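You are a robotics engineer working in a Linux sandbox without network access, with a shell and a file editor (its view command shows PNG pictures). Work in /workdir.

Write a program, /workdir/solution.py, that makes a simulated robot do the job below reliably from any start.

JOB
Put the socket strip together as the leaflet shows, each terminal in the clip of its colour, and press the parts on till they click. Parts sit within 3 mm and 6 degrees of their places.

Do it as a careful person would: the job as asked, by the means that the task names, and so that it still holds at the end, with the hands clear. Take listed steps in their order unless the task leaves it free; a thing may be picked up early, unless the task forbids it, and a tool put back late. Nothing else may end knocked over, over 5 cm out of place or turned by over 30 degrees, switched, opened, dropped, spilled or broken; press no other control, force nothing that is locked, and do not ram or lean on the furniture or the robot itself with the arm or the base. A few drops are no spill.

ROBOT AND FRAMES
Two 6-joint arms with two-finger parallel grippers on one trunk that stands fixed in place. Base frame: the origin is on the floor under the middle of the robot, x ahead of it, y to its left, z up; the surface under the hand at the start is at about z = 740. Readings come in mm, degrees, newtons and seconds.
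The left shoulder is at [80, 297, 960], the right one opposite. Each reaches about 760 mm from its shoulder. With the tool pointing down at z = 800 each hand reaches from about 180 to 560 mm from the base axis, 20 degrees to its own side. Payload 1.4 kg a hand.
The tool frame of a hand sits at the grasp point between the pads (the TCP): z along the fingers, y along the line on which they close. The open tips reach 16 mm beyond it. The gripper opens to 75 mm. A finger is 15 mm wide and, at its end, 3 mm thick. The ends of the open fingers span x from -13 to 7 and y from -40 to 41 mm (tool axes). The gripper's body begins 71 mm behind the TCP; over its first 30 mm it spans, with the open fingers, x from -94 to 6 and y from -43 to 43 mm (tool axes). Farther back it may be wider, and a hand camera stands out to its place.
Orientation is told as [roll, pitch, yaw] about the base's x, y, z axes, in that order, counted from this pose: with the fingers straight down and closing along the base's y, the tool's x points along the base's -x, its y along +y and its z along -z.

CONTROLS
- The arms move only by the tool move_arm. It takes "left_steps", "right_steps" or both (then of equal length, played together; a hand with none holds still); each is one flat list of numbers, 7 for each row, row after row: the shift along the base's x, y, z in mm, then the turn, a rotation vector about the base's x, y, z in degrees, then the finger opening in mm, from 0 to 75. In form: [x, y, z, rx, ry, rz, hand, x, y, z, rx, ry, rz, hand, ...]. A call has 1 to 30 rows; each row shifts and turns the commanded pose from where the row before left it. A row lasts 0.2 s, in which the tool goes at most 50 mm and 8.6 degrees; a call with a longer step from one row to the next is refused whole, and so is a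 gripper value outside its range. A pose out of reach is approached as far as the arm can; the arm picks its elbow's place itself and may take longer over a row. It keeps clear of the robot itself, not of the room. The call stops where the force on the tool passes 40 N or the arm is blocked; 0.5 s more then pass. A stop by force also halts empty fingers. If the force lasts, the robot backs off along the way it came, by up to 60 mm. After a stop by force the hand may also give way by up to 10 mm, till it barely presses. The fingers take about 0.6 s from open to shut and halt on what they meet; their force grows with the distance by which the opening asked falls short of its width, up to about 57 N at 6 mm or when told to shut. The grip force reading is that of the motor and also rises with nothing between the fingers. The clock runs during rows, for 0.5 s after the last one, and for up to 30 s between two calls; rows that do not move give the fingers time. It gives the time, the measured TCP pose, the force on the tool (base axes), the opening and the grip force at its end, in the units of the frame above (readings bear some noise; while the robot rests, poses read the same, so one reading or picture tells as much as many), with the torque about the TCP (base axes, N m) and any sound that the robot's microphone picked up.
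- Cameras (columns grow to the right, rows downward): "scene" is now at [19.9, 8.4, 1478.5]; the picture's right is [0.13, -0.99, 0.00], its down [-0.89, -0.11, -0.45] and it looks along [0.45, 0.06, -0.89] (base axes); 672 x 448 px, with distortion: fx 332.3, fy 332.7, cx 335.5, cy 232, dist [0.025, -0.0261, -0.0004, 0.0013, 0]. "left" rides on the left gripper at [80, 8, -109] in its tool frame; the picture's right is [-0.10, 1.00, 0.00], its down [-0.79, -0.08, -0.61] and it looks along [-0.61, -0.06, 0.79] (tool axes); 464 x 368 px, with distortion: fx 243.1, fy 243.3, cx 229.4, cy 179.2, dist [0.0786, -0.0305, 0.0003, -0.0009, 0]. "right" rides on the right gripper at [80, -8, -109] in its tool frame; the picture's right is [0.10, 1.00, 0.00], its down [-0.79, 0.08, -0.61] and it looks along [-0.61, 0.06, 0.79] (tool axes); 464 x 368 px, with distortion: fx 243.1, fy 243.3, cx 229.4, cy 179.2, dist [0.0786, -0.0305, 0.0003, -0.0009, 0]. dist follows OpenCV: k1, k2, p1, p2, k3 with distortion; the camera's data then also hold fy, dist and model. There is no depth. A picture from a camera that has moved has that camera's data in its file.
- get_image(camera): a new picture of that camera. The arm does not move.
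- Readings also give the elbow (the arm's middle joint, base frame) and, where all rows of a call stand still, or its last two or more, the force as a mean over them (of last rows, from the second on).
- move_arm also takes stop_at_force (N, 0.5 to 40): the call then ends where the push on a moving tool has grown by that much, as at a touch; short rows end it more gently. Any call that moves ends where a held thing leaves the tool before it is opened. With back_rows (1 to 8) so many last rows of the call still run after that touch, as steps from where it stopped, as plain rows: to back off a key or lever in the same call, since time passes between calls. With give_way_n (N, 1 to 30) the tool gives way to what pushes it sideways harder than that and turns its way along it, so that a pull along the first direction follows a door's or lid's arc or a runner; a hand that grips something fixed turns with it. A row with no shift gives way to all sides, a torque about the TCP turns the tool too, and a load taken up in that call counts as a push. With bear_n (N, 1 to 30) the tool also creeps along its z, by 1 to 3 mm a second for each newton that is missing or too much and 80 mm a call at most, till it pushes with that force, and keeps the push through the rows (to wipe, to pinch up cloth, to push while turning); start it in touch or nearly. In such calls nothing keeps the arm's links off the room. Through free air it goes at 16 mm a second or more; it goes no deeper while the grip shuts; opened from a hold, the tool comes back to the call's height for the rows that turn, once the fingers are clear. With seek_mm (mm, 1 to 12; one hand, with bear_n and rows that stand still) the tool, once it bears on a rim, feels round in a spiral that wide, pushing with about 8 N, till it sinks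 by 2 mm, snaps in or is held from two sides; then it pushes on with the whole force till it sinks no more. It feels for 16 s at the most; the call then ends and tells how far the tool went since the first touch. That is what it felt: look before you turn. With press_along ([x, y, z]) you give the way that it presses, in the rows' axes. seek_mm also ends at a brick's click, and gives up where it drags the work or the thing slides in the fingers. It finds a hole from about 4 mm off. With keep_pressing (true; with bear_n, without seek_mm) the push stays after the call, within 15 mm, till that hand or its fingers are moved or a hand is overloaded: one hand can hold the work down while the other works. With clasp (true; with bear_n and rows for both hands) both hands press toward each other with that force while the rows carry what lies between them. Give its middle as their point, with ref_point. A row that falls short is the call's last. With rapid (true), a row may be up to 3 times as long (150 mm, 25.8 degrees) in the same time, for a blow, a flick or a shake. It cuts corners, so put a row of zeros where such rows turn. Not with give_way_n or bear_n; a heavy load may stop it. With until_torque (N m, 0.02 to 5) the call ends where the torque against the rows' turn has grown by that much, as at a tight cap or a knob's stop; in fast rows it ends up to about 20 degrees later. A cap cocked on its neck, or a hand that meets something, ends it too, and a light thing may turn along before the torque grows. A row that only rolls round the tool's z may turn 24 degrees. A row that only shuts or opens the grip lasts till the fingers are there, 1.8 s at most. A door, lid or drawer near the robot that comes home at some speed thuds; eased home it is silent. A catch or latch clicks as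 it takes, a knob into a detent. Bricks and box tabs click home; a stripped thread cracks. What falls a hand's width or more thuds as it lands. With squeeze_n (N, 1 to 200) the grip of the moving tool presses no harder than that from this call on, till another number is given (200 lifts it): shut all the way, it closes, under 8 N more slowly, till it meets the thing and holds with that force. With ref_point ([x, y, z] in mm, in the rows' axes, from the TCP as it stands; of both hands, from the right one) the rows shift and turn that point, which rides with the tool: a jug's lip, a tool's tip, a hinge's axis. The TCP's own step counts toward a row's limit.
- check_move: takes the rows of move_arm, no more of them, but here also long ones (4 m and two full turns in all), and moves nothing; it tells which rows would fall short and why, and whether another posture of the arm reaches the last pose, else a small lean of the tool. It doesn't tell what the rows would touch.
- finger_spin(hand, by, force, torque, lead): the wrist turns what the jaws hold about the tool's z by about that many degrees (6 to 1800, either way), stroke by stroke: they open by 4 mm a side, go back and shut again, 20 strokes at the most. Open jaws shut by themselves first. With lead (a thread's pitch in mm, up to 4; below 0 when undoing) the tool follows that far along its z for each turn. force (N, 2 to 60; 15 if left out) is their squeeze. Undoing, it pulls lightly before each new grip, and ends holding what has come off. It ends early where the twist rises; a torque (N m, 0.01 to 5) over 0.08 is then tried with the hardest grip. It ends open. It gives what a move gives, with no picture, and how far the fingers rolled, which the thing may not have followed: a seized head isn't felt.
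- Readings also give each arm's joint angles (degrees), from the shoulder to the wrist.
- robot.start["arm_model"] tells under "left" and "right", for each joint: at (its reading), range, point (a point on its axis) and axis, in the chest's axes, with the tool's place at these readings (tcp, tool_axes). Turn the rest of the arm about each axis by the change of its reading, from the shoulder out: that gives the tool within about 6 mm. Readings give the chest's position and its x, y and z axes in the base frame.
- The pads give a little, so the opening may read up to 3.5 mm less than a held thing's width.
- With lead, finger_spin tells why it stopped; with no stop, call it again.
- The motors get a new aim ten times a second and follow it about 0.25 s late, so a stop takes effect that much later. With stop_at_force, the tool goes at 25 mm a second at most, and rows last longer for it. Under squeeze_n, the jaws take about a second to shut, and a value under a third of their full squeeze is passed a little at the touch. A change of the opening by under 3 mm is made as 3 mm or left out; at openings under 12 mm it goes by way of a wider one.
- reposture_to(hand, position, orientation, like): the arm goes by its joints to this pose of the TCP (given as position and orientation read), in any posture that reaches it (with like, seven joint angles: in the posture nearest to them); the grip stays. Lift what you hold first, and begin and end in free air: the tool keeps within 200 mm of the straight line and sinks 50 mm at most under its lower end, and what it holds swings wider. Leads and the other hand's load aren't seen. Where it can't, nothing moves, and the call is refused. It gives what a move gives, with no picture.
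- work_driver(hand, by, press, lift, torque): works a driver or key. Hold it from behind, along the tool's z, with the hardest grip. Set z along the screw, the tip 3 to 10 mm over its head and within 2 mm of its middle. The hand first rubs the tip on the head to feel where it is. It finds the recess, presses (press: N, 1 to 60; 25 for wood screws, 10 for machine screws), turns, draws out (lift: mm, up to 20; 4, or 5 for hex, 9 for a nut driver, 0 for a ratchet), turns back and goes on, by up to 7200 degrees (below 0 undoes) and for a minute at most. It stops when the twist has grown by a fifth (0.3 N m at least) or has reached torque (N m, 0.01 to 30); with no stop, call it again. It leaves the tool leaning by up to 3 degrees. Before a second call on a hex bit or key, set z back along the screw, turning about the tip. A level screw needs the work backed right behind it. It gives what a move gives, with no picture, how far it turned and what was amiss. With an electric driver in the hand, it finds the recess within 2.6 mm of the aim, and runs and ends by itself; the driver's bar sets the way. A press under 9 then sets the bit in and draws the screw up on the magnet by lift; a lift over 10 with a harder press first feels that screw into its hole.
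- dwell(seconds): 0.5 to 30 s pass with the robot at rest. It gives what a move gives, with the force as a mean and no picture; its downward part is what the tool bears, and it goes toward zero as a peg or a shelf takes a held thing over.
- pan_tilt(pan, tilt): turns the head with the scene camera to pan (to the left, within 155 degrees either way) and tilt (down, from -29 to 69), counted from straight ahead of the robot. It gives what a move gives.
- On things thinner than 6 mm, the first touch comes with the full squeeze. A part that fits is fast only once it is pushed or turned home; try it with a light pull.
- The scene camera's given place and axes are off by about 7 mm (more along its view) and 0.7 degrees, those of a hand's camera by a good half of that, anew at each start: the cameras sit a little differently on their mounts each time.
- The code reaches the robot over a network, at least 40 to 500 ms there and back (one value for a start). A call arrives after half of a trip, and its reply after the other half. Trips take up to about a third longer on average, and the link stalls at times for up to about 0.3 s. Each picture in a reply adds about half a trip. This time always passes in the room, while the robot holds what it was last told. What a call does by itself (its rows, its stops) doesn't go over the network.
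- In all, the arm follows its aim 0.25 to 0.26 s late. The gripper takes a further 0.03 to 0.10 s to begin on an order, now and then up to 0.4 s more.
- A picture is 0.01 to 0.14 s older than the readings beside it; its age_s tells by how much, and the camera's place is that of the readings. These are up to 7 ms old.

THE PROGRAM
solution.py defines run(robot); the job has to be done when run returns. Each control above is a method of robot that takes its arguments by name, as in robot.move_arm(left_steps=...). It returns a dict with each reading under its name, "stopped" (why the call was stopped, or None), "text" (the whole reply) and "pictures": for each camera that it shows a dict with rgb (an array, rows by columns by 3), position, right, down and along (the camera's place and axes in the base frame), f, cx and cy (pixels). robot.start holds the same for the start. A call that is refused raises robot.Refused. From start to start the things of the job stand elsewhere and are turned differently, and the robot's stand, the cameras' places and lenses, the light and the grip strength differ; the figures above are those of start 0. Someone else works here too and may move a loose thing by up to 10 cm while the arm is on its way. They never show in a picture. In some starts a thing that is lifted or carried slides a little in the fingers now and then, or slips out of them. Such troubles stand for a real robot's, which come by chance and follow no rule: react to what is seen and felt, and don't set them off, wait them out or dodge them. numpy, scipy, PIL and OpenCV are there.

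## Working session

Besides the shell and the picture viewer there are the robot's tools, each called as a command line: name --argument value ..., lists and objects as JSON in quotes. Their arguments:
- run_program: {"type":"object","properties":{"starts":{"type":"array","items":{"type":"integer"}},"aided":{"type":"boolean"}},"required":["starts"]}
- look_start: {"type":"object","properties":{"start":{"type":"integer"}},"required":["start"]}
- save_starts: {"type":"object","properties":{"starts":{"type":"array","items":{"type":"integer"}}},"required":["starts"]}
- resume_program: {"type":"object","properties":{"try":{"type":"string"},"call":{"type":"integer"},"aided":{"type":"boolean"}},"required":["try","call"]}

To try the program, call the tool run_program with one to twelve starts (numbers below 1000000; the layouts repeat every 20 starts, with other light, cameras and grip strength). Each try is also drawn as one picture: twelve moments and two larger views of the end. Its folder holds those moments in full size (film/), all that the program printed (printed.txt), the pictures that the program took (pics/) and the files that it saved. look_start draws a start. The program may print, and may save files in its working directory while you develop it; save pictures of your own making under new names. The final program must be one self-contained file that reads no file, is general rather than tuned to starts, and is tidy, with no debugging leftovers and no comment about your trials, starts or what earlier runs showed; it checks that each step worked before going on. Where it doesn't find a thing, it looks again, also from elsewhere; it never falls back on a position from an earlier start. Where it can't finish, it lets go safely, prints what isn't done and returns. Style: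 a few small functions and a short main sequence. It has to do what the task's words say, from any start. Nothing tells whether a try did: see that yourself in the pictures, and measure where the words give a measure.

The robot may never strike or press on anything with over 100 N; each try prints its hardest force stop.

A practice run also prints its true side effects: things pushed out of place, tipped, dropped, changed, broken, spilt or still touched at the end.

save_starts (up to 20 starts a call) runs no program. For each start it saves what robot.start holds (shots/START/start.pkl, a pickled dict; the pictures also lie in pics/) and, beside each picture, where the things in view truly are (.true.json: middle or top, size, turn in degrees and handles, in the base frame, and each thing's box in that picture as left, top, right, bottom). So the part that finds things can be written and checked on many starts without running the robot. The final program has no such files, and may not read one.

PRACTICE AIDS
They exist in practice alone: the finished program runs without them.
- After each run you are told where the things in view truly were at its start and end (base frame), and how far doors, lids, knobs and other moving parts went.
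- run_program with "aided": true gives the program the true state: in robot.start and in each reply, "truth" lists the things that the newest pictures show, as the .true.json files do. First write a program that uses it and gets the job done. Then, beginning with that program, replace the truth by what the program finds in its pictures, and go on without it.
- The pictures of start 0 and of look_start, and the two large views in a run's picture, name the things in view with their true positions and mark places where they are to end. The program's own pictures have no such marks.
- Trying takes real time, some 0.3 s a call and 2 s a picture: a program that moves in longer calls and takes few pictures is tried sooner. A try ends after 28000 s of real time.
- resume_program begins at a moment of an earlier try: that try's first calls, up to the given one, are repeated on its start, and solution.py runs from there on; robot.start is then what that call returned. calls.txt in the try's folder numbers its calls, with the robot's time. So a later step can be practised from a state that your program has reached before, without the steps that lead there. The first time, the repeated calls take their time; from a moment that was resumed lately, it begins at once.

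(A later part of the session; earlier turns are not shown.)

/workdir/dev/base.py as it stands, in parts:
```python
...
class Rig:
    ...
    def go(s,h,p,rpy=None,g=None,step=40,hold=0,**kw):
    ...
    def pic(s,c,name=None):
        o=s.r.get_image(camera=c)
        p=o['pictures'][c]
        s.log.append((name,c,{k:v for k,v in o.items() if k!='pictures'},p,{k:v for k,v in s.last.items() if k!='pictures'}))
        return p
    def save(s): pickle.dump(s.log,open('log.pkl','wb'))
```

```bash
cd /workdir/runs/002_start0; ls -R . | head -60; cut -c1-700 printed.txt | head -40; cat calls.txt | cut -c1-200; python3 -c "
from PIL import Image
import glob
fs=sorted(glob.glob('pics/*left.png'))[-8:]
W=Image.new('RGB',(464*4,368*2))
for i,f in enumerate(fs):
    W.paste(Image.open(f).rotate(180),((i//2)*464,(i%2)*368))
W.save('/workdir/pics/m0.png')
"
```

```text
.:
calls.txt
film
film.png
log.pkl
pics
printed.txt
solution.py

./film:
00_0s.png
01_0s.png
02_5s.png
03_5s.png
04_5s.png
05_5s.png
06_12s.png
07_12s.png
08_17s.png
09_17s.png
10_21s.png
11_21s.png

./pics:
000_left.json
000_left.png
000_right.json
000_right.png
000_scene.json
000_scene.png
004_scene.json
004_scene.png
006_left.json
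006_left.png
008_left.json
008_left.png
011_left.json
011_left.png
013_left.json
013_left.png
015_left.json
015_left.png
018_left.json
018_left.png
020_left.json
020_left.png
022_left.json
022_left.png
go right [ 280. -380.  960.] [0. 0. 0.] -> [273.0, -379.0, 957.1] [-0.4, 1.0, -0.7] F [-2.9, 1.3, -1.8] w 74.9 None [] t 2.9
time: 2.9
left_position: [296.8, 263.1, 960.6]
left_orientation: [0.5, -0.1, -0.2]
left_wrist_force: [0.6, 0.3, -0.4]
left_mean force: [0.02, 0.07, -0.12]
left_wrist_torque: [0.05, -0.02, 0.0]
left_gripper_width: 74.9
left_finger_force: 0.1
left_joint angles: [7.9, 2.5, 0.0, 106.4, 71.0, 90.5, 7.6]
left_elbow: [90.9, 296.1, 1224.0]
right_position: [273.0, -379.0, 957.1]
right_orientation: [-0.4, 1.0, -0.7]
right_wrist_force: [-2.9, 1.3, -1.8]
right_mean force: [-3.39, 0.75, -1.81]
right_wrist_torque: [-0.05, 0.03, -0.03]
right_gripper_width: 74.9
right_finger_force: 0.0
right_joint angles: [-16.8, 0.4, 0.0, 109.6, 70.9, 90.7, -16.1]
right_elbow: [81.0, -305.7, 1224.0]
right joints allow a turn about the tool's z of: [140.0, -100.0]
chest position: [-0.1, -0.1, 959.9]
chest axes: [[1.0, 0.0, 0.0], [0.0, 1.0, 0.0], [0.0, 0.0, 1.0]]
head pan, tilt: [7.3, 63.3]
dict_keys(['stopped', 'text', 'time', 'left_position', 'left_orientation', 'left_wrist_force', 'left_mean force', 'left_wrist_torque', 'left_gripper_width', 'left_finger_force', 'left_joint angles', 'left_elbow', 'right_position', 'right_orientation', 'right_wrist_force', 'right_mean force', 'right_wrist_torque', 'right_gripper_width', 'right_finger_force', 'right_joint angles', 'right_elbow', "right joints allow a turn about the tool's z of", 'chest position', 'chest axes', 'head pan, tilt', 'truth', 'pictures'])
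go left [280. 480. 960.] [0. 0. 0.] -> [277.3, 477.9, 957.9] [0.5, 0.3, 0.5] F [-3.2, -3.1, -2.1] w 74.9 None [] t 5.1
{'stopped': None, 'text': 'taken', 'taken': '', 'truth': [{'name': 'socket housing', 'centre': [400.0, 121.0, 759.0], 'size': [190.0, 59.0, 38.0], 'yaw': -65.0, 'tilt': 0, 'foot_top_z': [740.0, 778.0]}, {'name': 'cable grommet', 'centre': [358.0, 449.0, 756.0], 'size': [12.0, 26.0, 24.0], 'yaw': -80.0, 'tilt': 0, 'foot_top_z': [744.0, 768.0]}, {'name': 'cable grommet', 'centre': [374.0, 360.0, 756.0], 'size': [12.0, 26.0, 24.0], 'yaw': -80.0, 'tilt': 0, 'foot_top_z': [744.0, 768.0]}, {'name': 'brown terminal', 'centre': [309.0, 323.0, 752.0], 'size': [18.0, 28.0, 17.0], 'yaw': -80.0, 'tilt': 0, 'foot_top_z': [744.0, 761.0]}, {'name': 'green terminal', 'centre': [285.0, 461.0, 752.0], 'size':
go left [ 600.  250. 1050.] [  0. -65.   0.] -> [594.0, 251.1, 1044.2] [0.7, -63.8, -1.4] F [-5.6, 0.7, -1.1] w 74.9 None [] t 8.4
go left [570. 250. 950.] [  0. -65.   0.] -> [570.3, 250.9, 957.7] [0.4, -65.2, -0.8] F [-0.6, 0.3, 1.8] w 74.9 None [] t 10.1
go left [ 600.  160. 1050.] [  0. -65.   0.] -> [598.0, 158.9, 1057.8] [-0.4, -66.0, -0.5] F [-3.4, 2.6, -0.7] w 74.9 None [] t 12.0
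go left [570. 160. 950.] [  0. -65.   0.] -> [571.3, 160.6, 959.6] [0.3, -65.1, -0.7] F [0.7, 0.5, 1.3] w 74.9 None [] t 13.7
go left [ 600.   70. 1050.] [  0. -65.   0.] -> [595.2, 69.1, 1056.6] [-0.7, -65.7, -0.2] F [-5.2, 3.2, -2.4] w 74.9 None [] t 15.6
go left [570.  70. 950.] [  0. -65.   0.] -> [570.6, 70.6, 950.0] [1.1, -64.3, -1.5] F [3.9, -1.5, 1.6] w 74.9 None [] t 17.2
go left [ 600.  -20. 1050.] [  0. -65.   0.] -> [598.3, -19.7, 1058.5] [-1.3, -65.6, 0.4] F [-7.0, 5.9, -2.9] w 74.9 None [] t 19.2
go left [570. -20. 950.] [  0. -65.   0.] -> [571.1, -19.9, 935.9] [3.0, -63.2, -3.3] F [6.1, -3.8, 1.0] w 74.9 None [] t 20.9
1 2.9 s move_arm
2 5.1 s move_arm
3 5.2 s get_image
4 8.4 s move_arm
5 8.5 s get_image
6 10.1 s move_arm
7 10.2 s get_image
8 12.0 s move_arm
9 12.0 s get_image
10 13.7 s move_arm
11 13.7 s get_image
12 15.6 s move_arm
13 15.6 s get_image
14 17.2 s move_arm
15 17.4 s get_image
16 19.2 s move_arm
17 19.3 s get_image
18 20.9 s move_arm
19 21.1 s get_image
```

View /workdir/pics/m0.png

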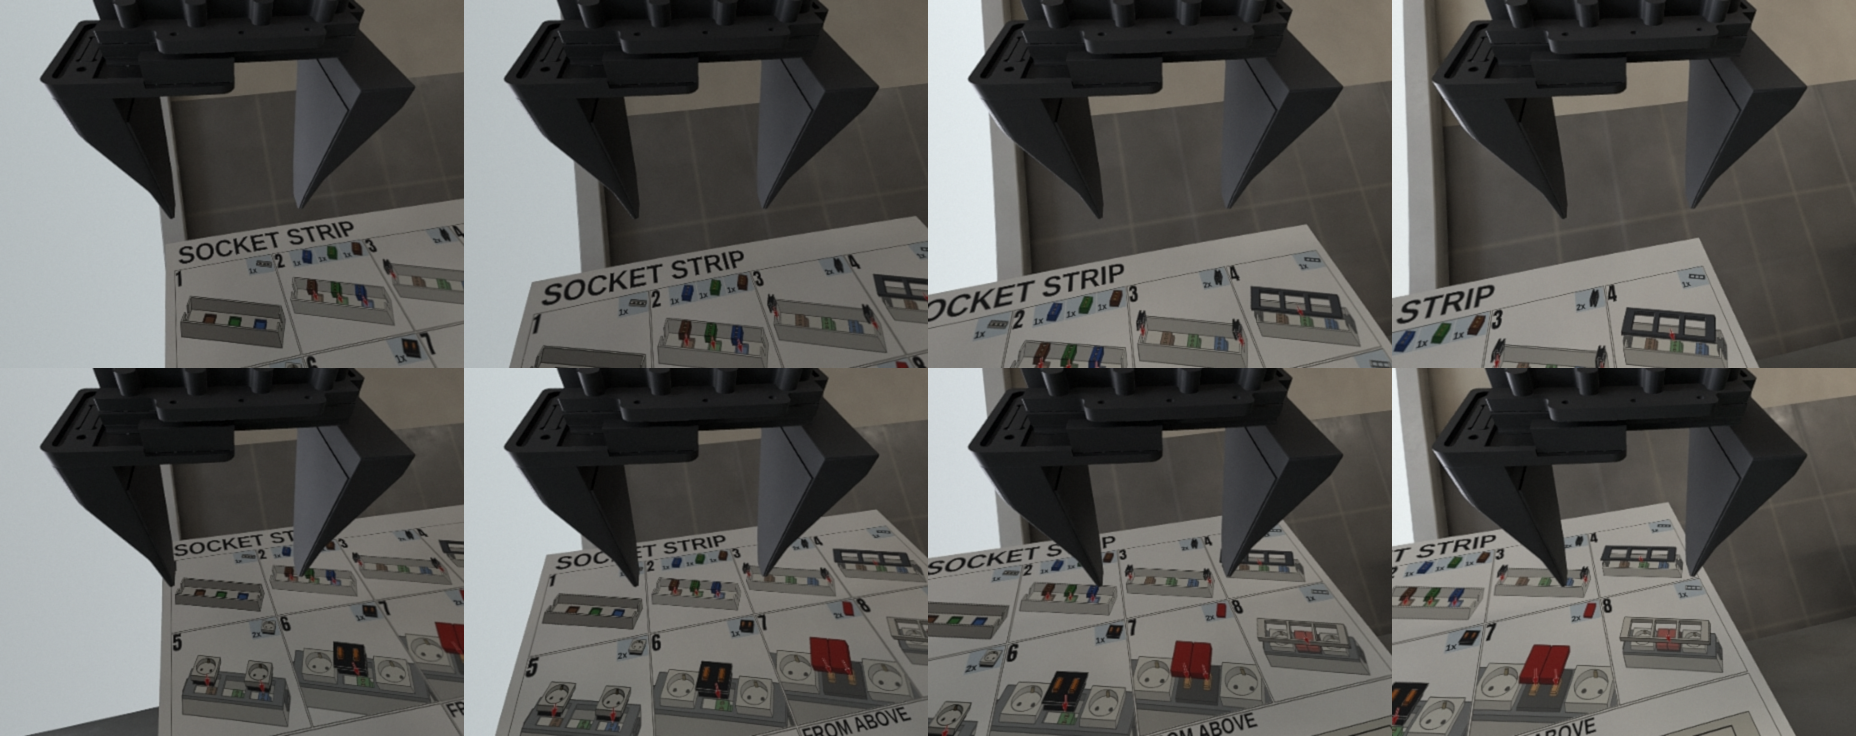

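```bash
cd /workdir; python3 -c "
import json,numpy as np,cv2
from PIL import Image
c=json.load(open('runs/002_start0/pics/004_scene.json'))
K=np.array([[c['f'],0,c['cx']],[0,c['fy'],c['cy']],[0,0,1]])
R=np.array([c['right'],c['down'],c['along']]).T
def bp(u,v,z):
    n=cv2.undistortPoints(np.array([[[u,v]]],float),K,np.array(c['dist']))[0,0]
    d=R@np.array([*n,1]); p=np.array(c['position']); return p+d*(z-p[2])/d[2]
print(bp(237,29,1005),bp(424,40,1005),bp(253,160,742),bp(405,168,742))
Image.open('runs/002_start0/pics/004_scene.png').crop((110,10,510,320)).resize((1600,1240),Image.BICUBIC).save('pics/m0.png')
"
```

```text
[ 740.18937926  327.75570619 1005.        ] [ 753.96193122  -95.4147476  1005.        ] [579.24760585 311.26135166 742.        ] [ 605.26399045 -108.25204694  742.        ]
```

View /workdir/pics/m0.png

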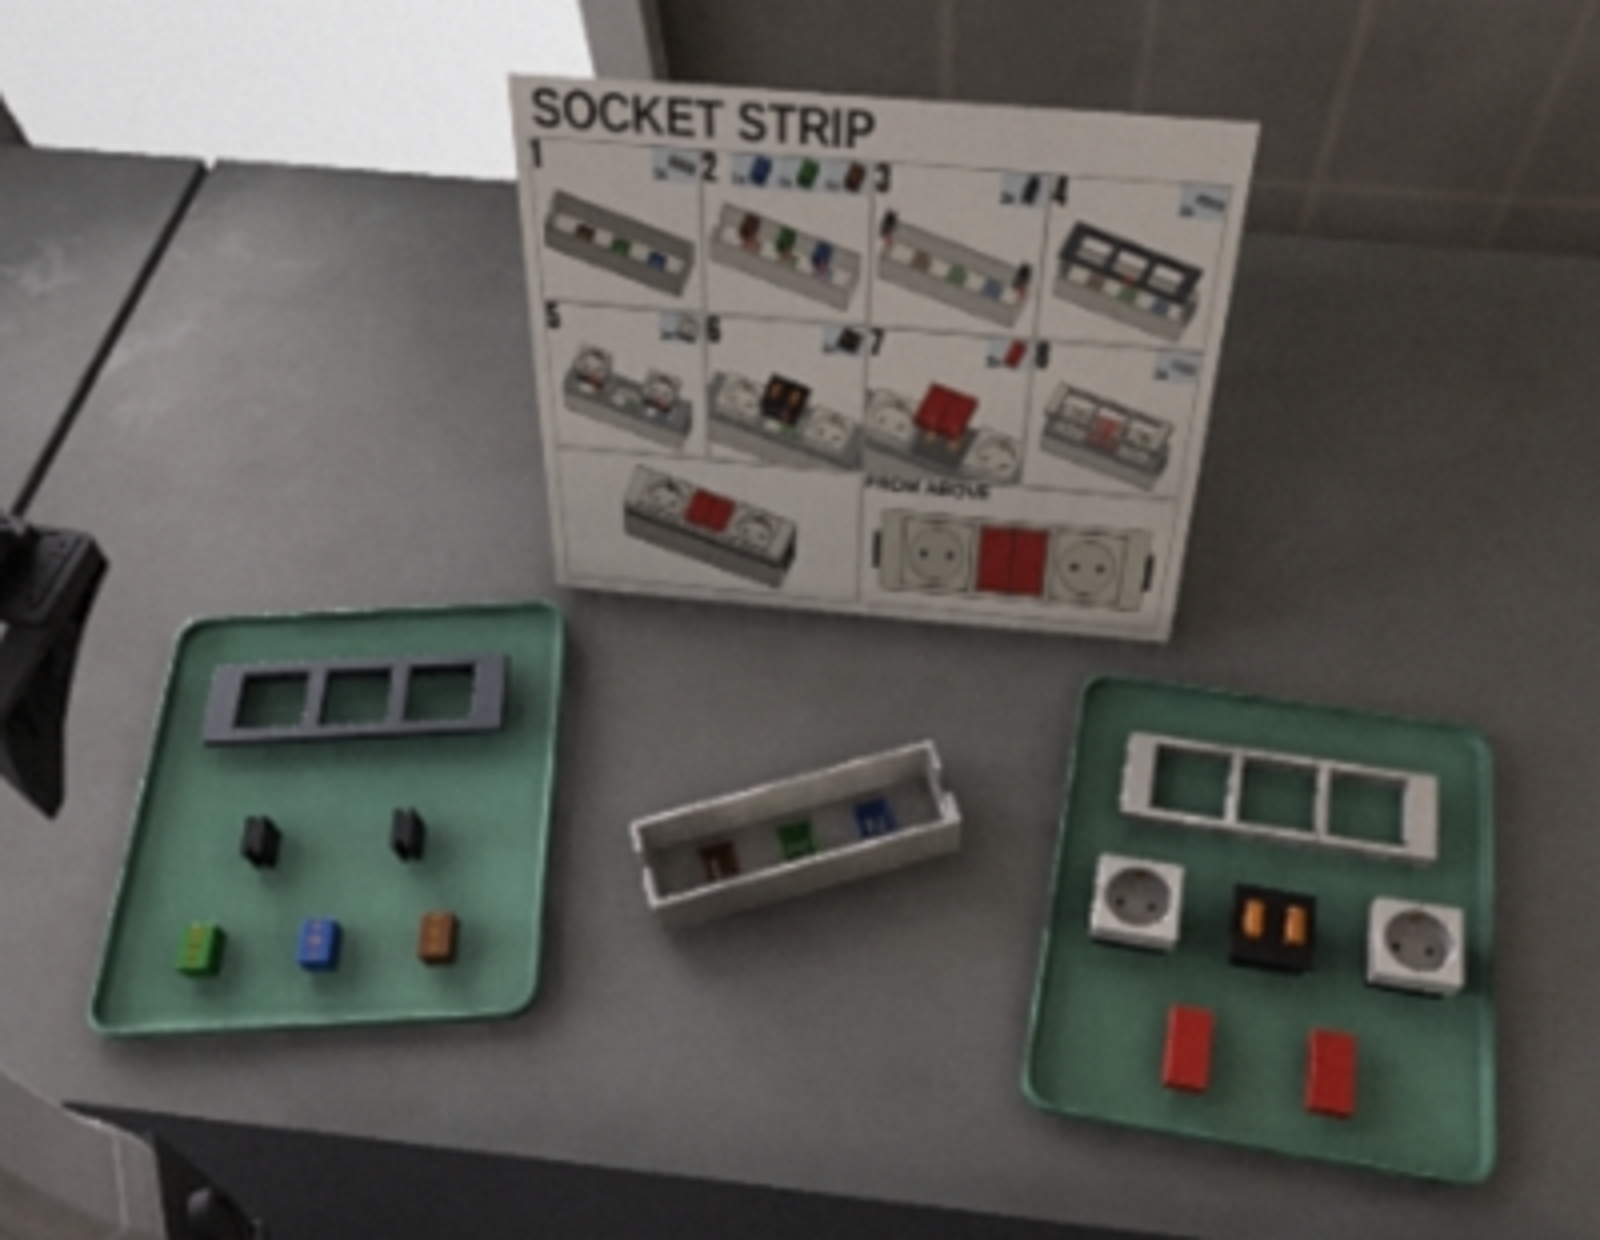

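```bash
cd /workdir; cat dev/base.py > solution.py; cat >> solution.py <<'EOF'
def run(robot):
    R=Rig(robot)
    R.go('right',[280,-380,960],[0,0,0],hold=2)
    # leaflet
    n=np.array([-0.863,0,0.505]); b=np.array([590,0,740.]); up=np.array([0.505,0,0.863])
    R.go('left',[480,250,1000],[0,-40,0],hold=1)
    for s,ys in ((270,(220,10)),(190,(10,220)),(120,(210,0))):
        for y in ys:
            p=b+up*s+n*45; p[1]=y
            R.go('left',p,[0,-40,0],hold=2); R.pic('left','leaf')
    R.go('left',[430,100,900],[0,0,0],hold=1)
    for yaw,d in ((25,20),(25,-20),(-20,0),(-65,-30),(-65,30),(70,0)):
        v=np.array([np.cos(np.radians(yaw)),np.sin(np.radians(yaw)),0])
        R.go('left',np.array([400,121,820])+v*(d+20),[0,0,yaw],hold=2); R.pic('left','housing')
    R.go('left',[350,392,860],[0,0,10],hold=1)
    for p,yaw in (([320,395,800],10),([390,410,810],10),([490,425,810],10),([366,440,805],80),([366,330,805],-60),([470,400,805],-70)):
        R.go('left',p,[0,0,yaw],hold=2); R.pic('left','tray')
    R.go('left',[280,480,960],[0,0,0],hold=1)
    R.go('right',[320,-166,860],[0,0,0],hold=1)
    for p,yaw in (([310,-160,800],0),([390,-166,815],0),([490,-171,815],0),([371,-176,815],-80),([290,-150,805],80),([466,-151,815],70)):
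        R.go('right',p,[0,0,yaw],hold=2); R.pic('right','tray')
    R.save()
EOF
cat > dev/mont.py <<'EOF'
import sys,glob
from PIL import Image, ImageDraw
def mont(fs,out,cols=3,scale=1.4,crop=None,rot=True):
    ims=[]
    for f in fs:
        im=Image.open(f).convert('RGB')
        if rot and 'scene' not in f: im=im.rotate(180)
        if crop: im=im.crop(crop)
        im=im.resize((int(im.width*scale),int(im.height*scale)),Image.BICUBIC)
        ImageDraw.Draw(im).text((3,3),f.split('/')[-1],fill=(255,255,0))
        ims.append(im)
    w=max(i.width for i in ims);h=max(i.height for i in ims)
    W=Image.new('RGB',(w*cols,h*((len(ims)+cols-1)//cols)))
    for i,im in enumerate(ims): W.paste(im,((i%cols)*w,(i//cols)*h))
    W.save(out)
EOF
```

```text
(no output)
```

run_program --starts '[0]' --aided true

```text
start 0: the program ran to its end; ended at 68 s after 54 calls; force stops 0; side effects: none; picture: runs/003_start0/film.png
truly, at the start (base frame, mm): socket housing middle [400.0, 121.0, 759.0], turned -65.0 degrees; cable grommet middle [358.0, 449.0, 756.0], turned -80.0 degrees; cable grommet middle [374.0, 360.0, 756.0], turned -80.0 degrees; brown terminal middle [309.0, 323.0, 752.0], turned -80.0 degrees; green terminal middle [285.0, 461.0, 752.0], turned -80.0 degrees; blue terminal middle [297.0, 392.0, 752.0], turned -80.0 degrees; carrier frame middle [469.0, 422.0, 751.0], turned -80.0 degrees; socket module middle [376.0, -86.0, 759.0], turned -93.0 degrees; socket module middle [366.0, -246.0, 759.0], turned -93.0 degrees; switch module middle [371.0, -166.0, 757.0], turned -93.0 degrees; switch rocker middle [294.0, -121.0, 750.0], turned -93.0 degrees; switch rocker middle [289.0, -201.0, 750.0], turned -93.0 degrees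; cover frame middle [466.0, -171.0, 750.0], turned -93.0 degrees; green module tray middle [391.0, -167.0, 746.0], turned -93.0 degrees; green terminal tray middle [395.0, 410.0, 746.0], turned -80.0 degrees; socket leaflet middle [680.0, 110.0, 873.0], turned -90.0 degrees
truly, at the end (base frame, mm): socket housing middle [400.0, 121.0, 759.0], turned -65.0 degrees; cable grommet middle [358.0, 449.0, 756.0], turned -80.0 degrees; cable grommet middle [374.0, 360.0, 756.0], turned -80.0 degrees; brown terminal middle [309.0, 323.0, 752.0], turned -80.0 degrees; green terminal middle [285.0, 461.0, 752.0], turned -80.0 degrees; blue terminal middle [297.0, 392.0, 752.0], turned -80.0 degrees; carrier frame middle [469.0, 422.0, 751.0], turned -80.0 degrees; socket module middle [376.0, -86.0, 759.0], turned -93.0 degrees; socket module middle [366.0, -246.0, 759.0], turned -93.0 degrees; switch module middle [371.0, -166.0, 757.0], turned -93.0 degrees; switch rocker middle [294.0, -121.0, 750.0], turned -93.0 degrees; switch rocker middle [289.0, -201.0, 750.0], turned -93.0 degrees; cover frame middle [466.0, -171.0, 750.0], turned -93.0 degrees; green module tray middle [391.0, -167.0, 746.0], turned -93.0 degrees; socket leaflet middle [680.0, 110.0, 873.0], turned -90.0 degrees; green terminal tray middle [395.0, 410.0, 746.0], turned -80.0 degrees
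820.] [ 0.  0. 25.] -> [355.9, 329.2, 816.7] [0.8, 0.8, 24.6] F [3.2, 1.0, -0.4] w 74.9 None [] t 20.5
go left [418.8 114.2 820. ] [  0.   0. -20.] -> [376.1, 321.1, 822.8] [0.6, -0.6, -19.2] F [-3.4, -0.1, 1.1] w 74.9 None [] t 22.8
go left [395.8 130.1 820. ] [  0.   0. -65.] -> [352.5, 337.6, 816.6] [-0.9, 0.8, -64.1] F [3.6, -0.5, -0.5] w 74.9 None [] t 25.1
go left [421.1  75.7 820. ] [  0.   0. -65.] -> [380.6, 281.8, 823.0] [0.6, -0.3, -65.6] F [-2.7, 0.4, 0.4] w 74.9 None [] t 26.6
go left [406.8 139.8 820. ] [ 0.  0. 70.] -> [364.2, 344.7, 814.2] [1.0, 0.1, 69.0] F [4.9, 1.1, -1.4] w 74.9 None [] t 31.1
go left [350. 392. 860.] [ 0.  0. 10.] -> [308.4, 600.3, 863.5] [1.2, -0.6, 11.0] F [-1.6, -2.4, 0.2] w 74.9 None [] t 33.5
go left [320. 395. 800.] [ 0.  0. 10.] -> [279.3, 602.9, 804.6] [0.8, -0.3, 10.1] F [-0.9, -1.4, 1.4] w 74.9 None [] t 34.9
go left [390. 410. 810.] [ 0.  0. 10.] -> [347.7, 618.5, 814.4] [0.9, -0.7, 9.2] F [-4.1, -4.5, 0.0] w 74.9 None [] t 36.4
go left [490. 425. 810.] [ 0.  0. 10.] -> [430.1, 632.5, 817.5] [1.3, -1.8, 9.2] F [-4.9, -2.8, 1.0] w 74.9 None [] t 37.9
go left [366. 440. 805.] [ 0.  0. 80.] -> [299.8, 641.3, 794.0] [0.9, 1.1, 79.2] F [4.2, 6.0, -1.3] w 74.9 None [] t 40.8
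go left [366. 330. 805.] [  0.   0. -60.] -> [297.5, 533.2, 798.4] [-1.2, 0.1, -59.1] F [2.3, 2.7, -2.1] w 74.9 None [] t 45.5
go left [470. 400. 805.] [  0.   0. -70.] -> [400.8, 604.4, 809.4] [0.8, 0.3, -69.3] F [-4.1, -3.4, 0.8] w 74.9 None [] t 47.3
go left [280. 480. 960.] [0. 0. 0.] -> [212.0, 684.2, 951.5] [-0.3, 0.5, -0.8] F [-1.2, -0.6, -1.4] w 74.9 None [] t 50.0
go right [ 320. -166.  860.] [0. 0. 0.] -> [313.4, -165.3, 858.9] [0.2, 0.7, 0.9] F [-4.8, -2.8, 0.3] w 74.9 None [] t 52.0
go right [ 310. -160.  800.] [0. 0. 0.] -> [310.8, -158.5, 803.7] [0.5, -0.1, 0.2] F [1.2, 0.7, 0.7] w 74.9 None [] t 53.4
go right [ 390. -166.  815.] [0. 0. 0.] -> [390.0, -162.9, 817.0] [0.6, -0.9, -0.4] F [-4.9, -1.2, 0.9] w 74.9 None [] t 55.2
go right [ 490. -171.  815.] [0. 0. 0.] -> [491.3, -167.8, 820.1] [0.4, -1.0, -0.4] F [-8.2, -2.2, 0.4] w 74.9 None [] t 56.9
go right [ 371. -176.  815.] [  0.   0. -80.] -> [370.4, -177.2, 809.9] [-1.2, 0.1, -79.4] F [2.7, 1.0, -1.4] w 74.9 None [] t 60.2
go right [ 290. -150.  805.] [ 0.  0. 80.] -> [287.7, -152.8, 800.5] [1.0, 0.4, 78.8] F [2.9, 1.3, -2.5] w 74.9 None [] t 65.5
go right [ 466. -151.  815.] [ 0.  0. 70.] -> [468.1, -149.8, 820.8] [-0.8, -1.0, 69.5] F [-4.9, -2.3, 0.8] w 74.9 None [] t 67.6
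```

```bash
cd /workdir; ls runs; python3 -c "
import sys,glob; sys.path.insert(0,'dev')
from mont import mont
fs=sorted(glob.glob('runs/003_start0/pics/*.png'))[3:]
print(fs)
mont(fs[:6],'pics/m0.png',2,2,(0,130,464,368))
mont(fs[6:12],'pics/m1.png',2,2,(0,100,464,368))
mont(fs[12:18],'pics/m2.png',2,2,(0,100,464,368))
mont(fs[18:24],'pics/m3.png',2,2,(0,100,464,368))
"
```

```text
002_start0
003_start0
['runs/003_start0/pics/005_left.png', 'runs/003_start0/pics/007_left.png', 'runs/003_start0/pics/009_left.png', 'runs/003_start0/pics/011_left.png', 'runs/003_start0/pics/014_left.png', 'runs/003_start0/pics/016_left.png', 'runs/003_start0/pics/020_left.png', 'runs/003_start0/pics/022_left.png', 'runs/003_start0/pics/024_left.png', 'runs/003_start0/pics/027_left.png', 'runs/003_start0/pics/029_left.png', 'runs/003_start0/pics/032_left.png', 'runs/003_start0/pics/035_left.png', 'runs/003_start0/pics/038_left.png', 'runs/003_start0/pics/040_left.png', 'runs/003_start0/pics/042_left.png', 'runs/003_start0/pics/045_left.png', 'runs/003_start0/pics/047_left.png', 'runs/003_start0/pics/052_right.png', 'runs/003_start0/pics/054_right.png', 'runs/003_start0/pics/056_right.png', 'runs/003_start0/pics/059_right.png', 'runs/003_start0/pics/062_right.png', 'runs/003_start0/pics/064_right.png']
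```

```bash
cd /workdir; head -12 runs/003_start0/printed.txt; python3 -c "
import pickle
L=pickle.load(open('runs/003_start0/log.pkl','rb'))
for l in L[:6]: print([x for x in l[4]['text'].split('\n') if not x.startswith(('right','chest','head'))])
"
```

```text
go right [ 280. -380.  960.] [0. 0. 0.] -> [273.6, -379.0, 957.4] [-0.6, 0.8, -0.6] F [-3.6, 1.5, -2.0] w 74.9 None [] t 2.8
go left [ 480.  250. 1000.] [  0. -40.   0.] -> [472.2, 249.9, 996.3] [-0.8, -38.6, 0.7] F [-3.9, 0.5, -2.0] w 74.9 None [] t 4.6
go left [687.5 220.  995.7] [  0. -40.   0.] -> [651.5, 224.1, 1009.0] [-1.4, -42.4, 1.0] F [-5.5, 0.5, -0.5] w 74.9 None [] t 6.4
go left [687.5  10.  995.7] [  0. -40.   0.] -> [644.1, 214.9, 993.5] [-0.2, -39.4, -0.5] F [-2.3, 1.6, -0.6] w 74.9 None [] t 7.3
go left [647.1  10.  926.7] [  0. -40.   0.] -> [603.2, 216.1, 915.8] [0.3, -38.2, -0.6] F [6.9, -0.9, 0.4] w 74.9 None [] t 8.8
go left [647.1 220.  926.7] [  0. -40.   0.] -> [605.7, 427.4, 933.4] [0.6, -41.0, 0.7] F [-5.4, -1.1, -1.2] w 74.9 None [] t 11.1
go left [611.8 210.  866.3] [  0. -40.   0.] -> [564.8, 416.5, 854.1] [-0.3, -38.3, 1.1] F [4.7, 2.0, -0.8] w 74.9 None [] t 12.6
go left [611.8   0.  866.3] [  0. -40.   0.] -> [569.0, 200.9, 870.1] [-0.2, -40.3, -0.8] F [-3.8, 1.4, -0.3] w 74.9 None [] t 15.1
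go left [430. 100. 900.] [0. 0. 0.] -> [392.8, 304.1, 895.5] [0.6, -0.1, 0.5] F [5.1, -0.5, 0.1] w 74.9 None [] t 17.2
go left [436.3 137.9 820. ] [ 0.  0. 25.] -> [397.7, 342.6, 825.2] [0.3, -1.2, 24.1] F [0.3, 0.5, 1.6] w 74.9 None [] t 19.2
go left [400. 121. 820.] [ 0.  0. 25.] -> [355.9, 329.2, 816.7] [0.8, 0.8, 24.6] F [3.2, 1.0, -0.4] w 74.9 None [] t 20.5
go left [418.8 114.2 820. ] [  0.   0. -20.] -> [376.1, 321.1, 822.8] [0.6, -0.6, -19.2] F [-3.4, -0.1, 1.1] w 74.9 None [] t 22.8
['time: 6.4', 'left_position: [651.5, 224.1, 1009.0]', 'left_orientation: [-1.4, -42.4, 1.0]', 'left_wrist_force: [-5.5, 0.5, -0.5]', 'left_wrist_torque: [-0.07, -0.07, 0.0]', 'left_gripper_width: 74.9', 'left_finger_force: 0.0', 'left_joint angles: [8.1, 57.4, 0.0, 19.5, 60.9, 94.7, 6.7]', 'left_elbow: [299.9, 265.9, 1102.1]', "left hand out of reach, approached as far as the arm can: row 5 (row 5: the arm can't take that pose from this posture; short by 5.0 mm and 0.0 degrees)", "left joints allow a turn about the tool's z of: [120.0, -110.0]"]
['time: 7.3', 'left_position: [644.1, 214.9, 993.5]', 'left_orientation: [-0.2, -39.4, -0.5]', 'left_wrist_force: [-2.3, 1.6, -0.6]', 'left_wrist_torque: [0.02, 0.05, -0.04]', 'left_gripper_width: 74.9', 'left_finger_force: 0.1', 'left_joint angles: [9.3, 59.4, 0.0, 17.8, 63.8, 95.4, 6.8]', 'left_elbow: [303.9, 260.0, 1093.9]', "left hand out of reach, approached as far as the arm can: row 1 (row 1: the arm can't take that pose from this posture; short by 24.0 mm and 0.0 degrees)", "left joints allow a turn about the tool's z of: [120.0, -110.0]"]
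['time: 8.8', 'left_position: [603.2, 216.1, 915.8]', 'left_orientation: [0.3, -38.2, -0.6]', 'left_wrist_force: [6.9, -0.9, 0.4]', 'left_mean force: [6.8, -0.71, 0.13]', 'left_wrist_torque: [0.04, 0.08, -0.08]', 'left_gripper_width: 74.9', 'left_finger_force: 0.1', 'left_joint angles: [10.0, 39.2, 0.0, 72.0, 31.1, 96.1, 7.4]', 'left_elbow: [243.9, 267.0, 1165.2]', "left joints allow a turn about the tool's z of: [130.0, -110.0]"]
['time: 11.1', 'left_position: [605.7, 427.4, 933.4]', 'left_orientation: [0.6, -41.0, 0.7]', 'left_wrist_force: [-5.4, -1.1, -1.2]', 'left_mean force: [-6.43, -1.32, -0.92]', 'left_wrist_torque: [0.02, -0.03, 0.06]', 'left_gripper_width: 74.9', 'left_finger_force: 0.0', 'left_joint angles: [-14.9, 39.2, 0.0, 69.1, 31.5, 81.3, -10.8]', 'left_elbow: [241.0, 347.9, 1165.1]', "left joints allow a turn about the tool's z of: [100.0, -130.0]"]
['time: 12.6', 'left_position: [564.8, 416.5, 854.1]', 'left_orientation: [-0.3, -38.3, 1.1]', 'left_wrist_force: [4.7, 2.0, -0.8]', 'left_mean force: [4.59, 1.68, -1.64]', 'left_wrist_torque: [0.01, 0.03, 0.06]', 'left_gripper_width: 74.9', 'left_finger_force: 0.1', 'left_joint angles: [-14.9, 36.2, 0.0, 91.5, 14.9, 81.2, -10.9]', 'left_elbow: [230.0, 345.0, 1172.9]', "left joints allow a turn about the tool's z of: [110.0, -130.0]"]
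['time: 15.1', 'left_position: [569.0, 200.9, 870.1]', 'left_orientation: [-0.2, -40.3, -0.8]', 'left_wrist_force: [-3.8, 1.4, -0.3]', 'left_mean force: [-3.58, 0.44, -0.83]', 'left_wrist_torque: [0.0, -0.06, -0.05]', 'left_gripper_width: 74.9', 'left_finger_force: 0.0', 'left_joint angles: [12.6, 33.6, 0.0, 93.0, 13.8, 97.3, 9.0]', 'left_elbow: [222.1, 263.8, 1179.9]', "left joints allow a turn about the tool's z of: [130.0, -110.0]"]
```

View /workdir/pics/m0.png

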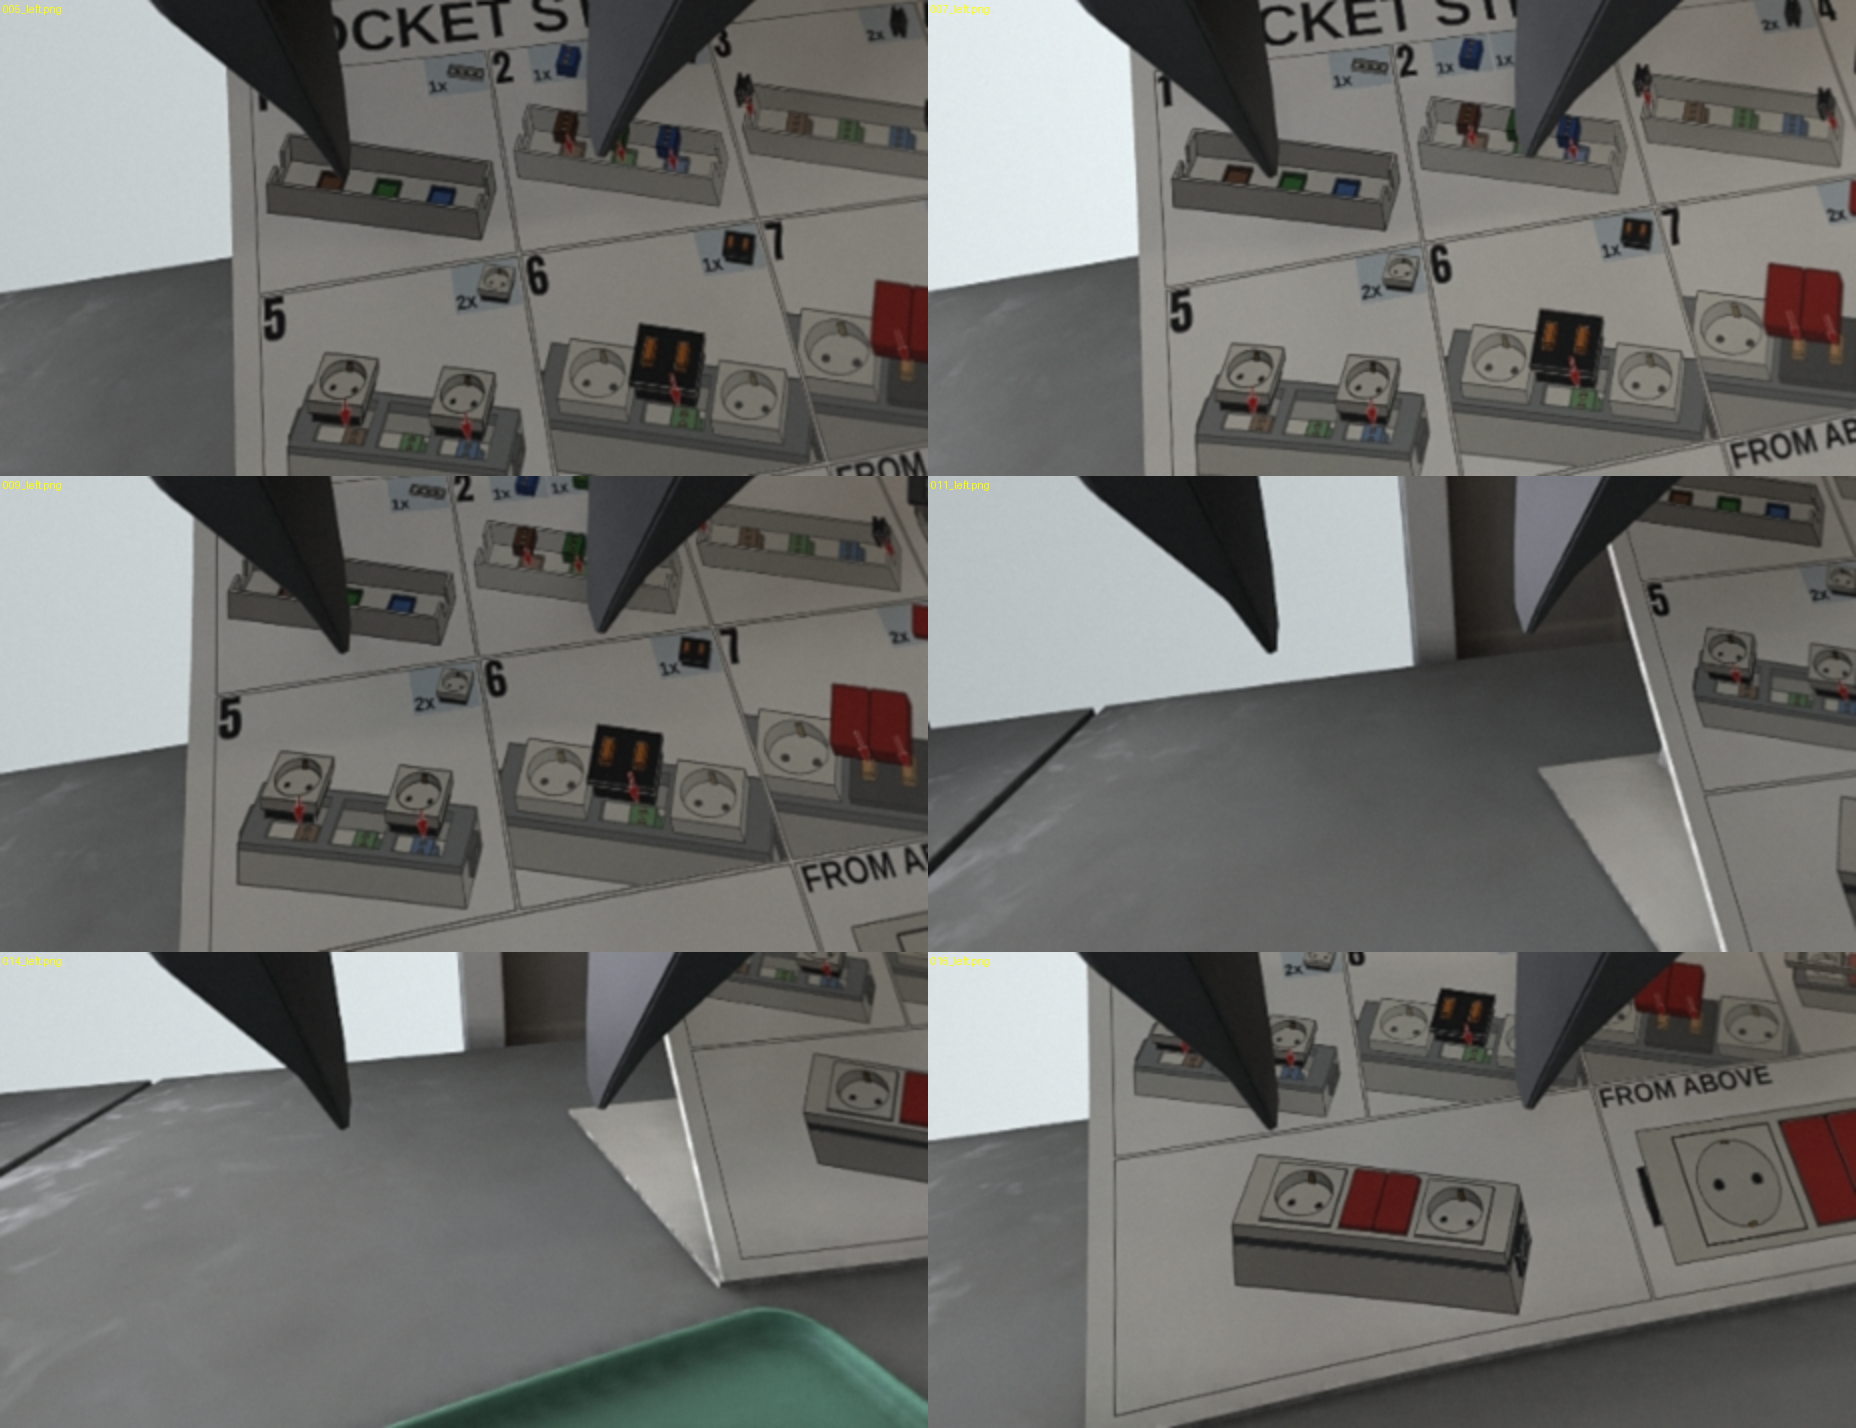

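View /workdir/pics/m3.png

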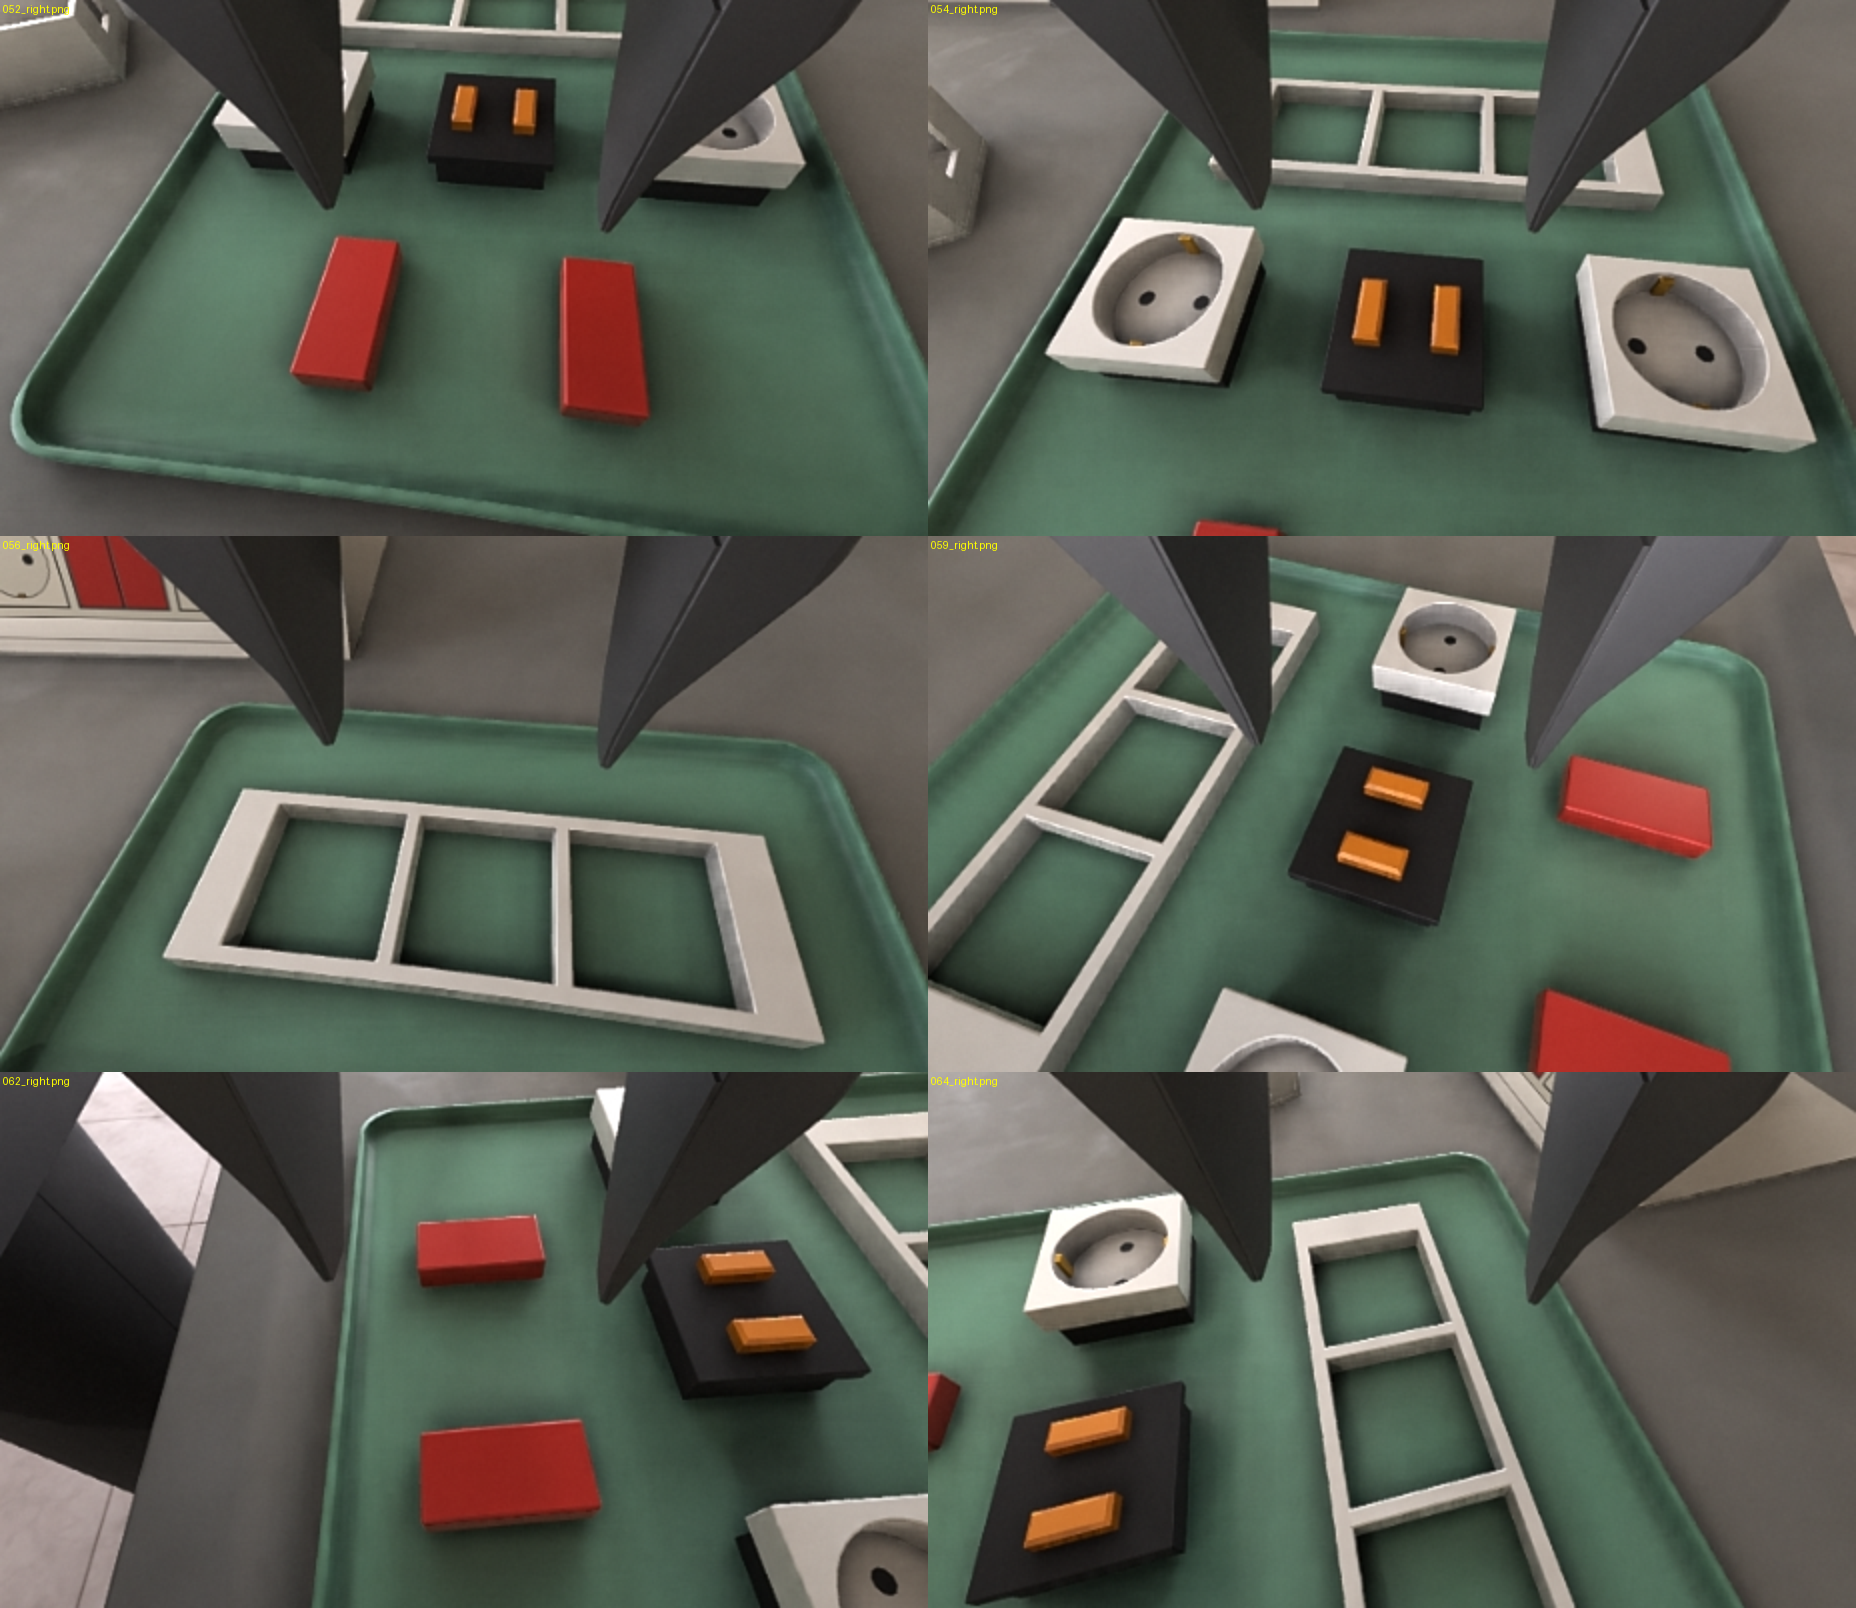

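```bash
cd /workdir; cat dev/base.py > solution.py; cat >> solution.py <<'EOF'
def run(robot):
    R=Rig(robot)
    R.go('right',[280,-380,960],[0,0,0],hold=2)
    R.go('left',[400,150,900],[0,0,0],hold=1)
    for yaw,d,z in ((25,30,810),(25,70,810),(-20,20,815),(-65,-10,810),(-65,70,810),(80,20,815)):
        v=np.array([np.cos(np.radians(yaw)),np.sin(np.radians(yaw)),0])
        R.go('left',np.array([400,121,z])+v*(d),[0,0,yaw],hold=2); R.pic('left','housing')
    R.go('left',[350,392,860],[0,0,10],hold=1)
    for p,yaw in (([320,395,785],10),([400,410,800],10),([490,425,800],10),([366,440,795],80),([366,330,795],-60),([470,400,795],-70)):
        R.go('left',p,[0,0,yaw],hold=2); R.pic('left','tray')
    R.go('left',[400,400,850],[0,0,10],hold=1)
    for p,r in (([340,400,800],[0,-35,10]),([400,410,810],[0,-35,10]),([490,425,805],[0,-35,10]),([380,420,810],[0,-35,-70]),([400,200,830],[0,-35,-65]),([390,120,830],[0,-35,25])):
        R.go('left',p,r,hold=2); R.pic('left','low')
    R.save()
EOF
```

```text
(no output)
```

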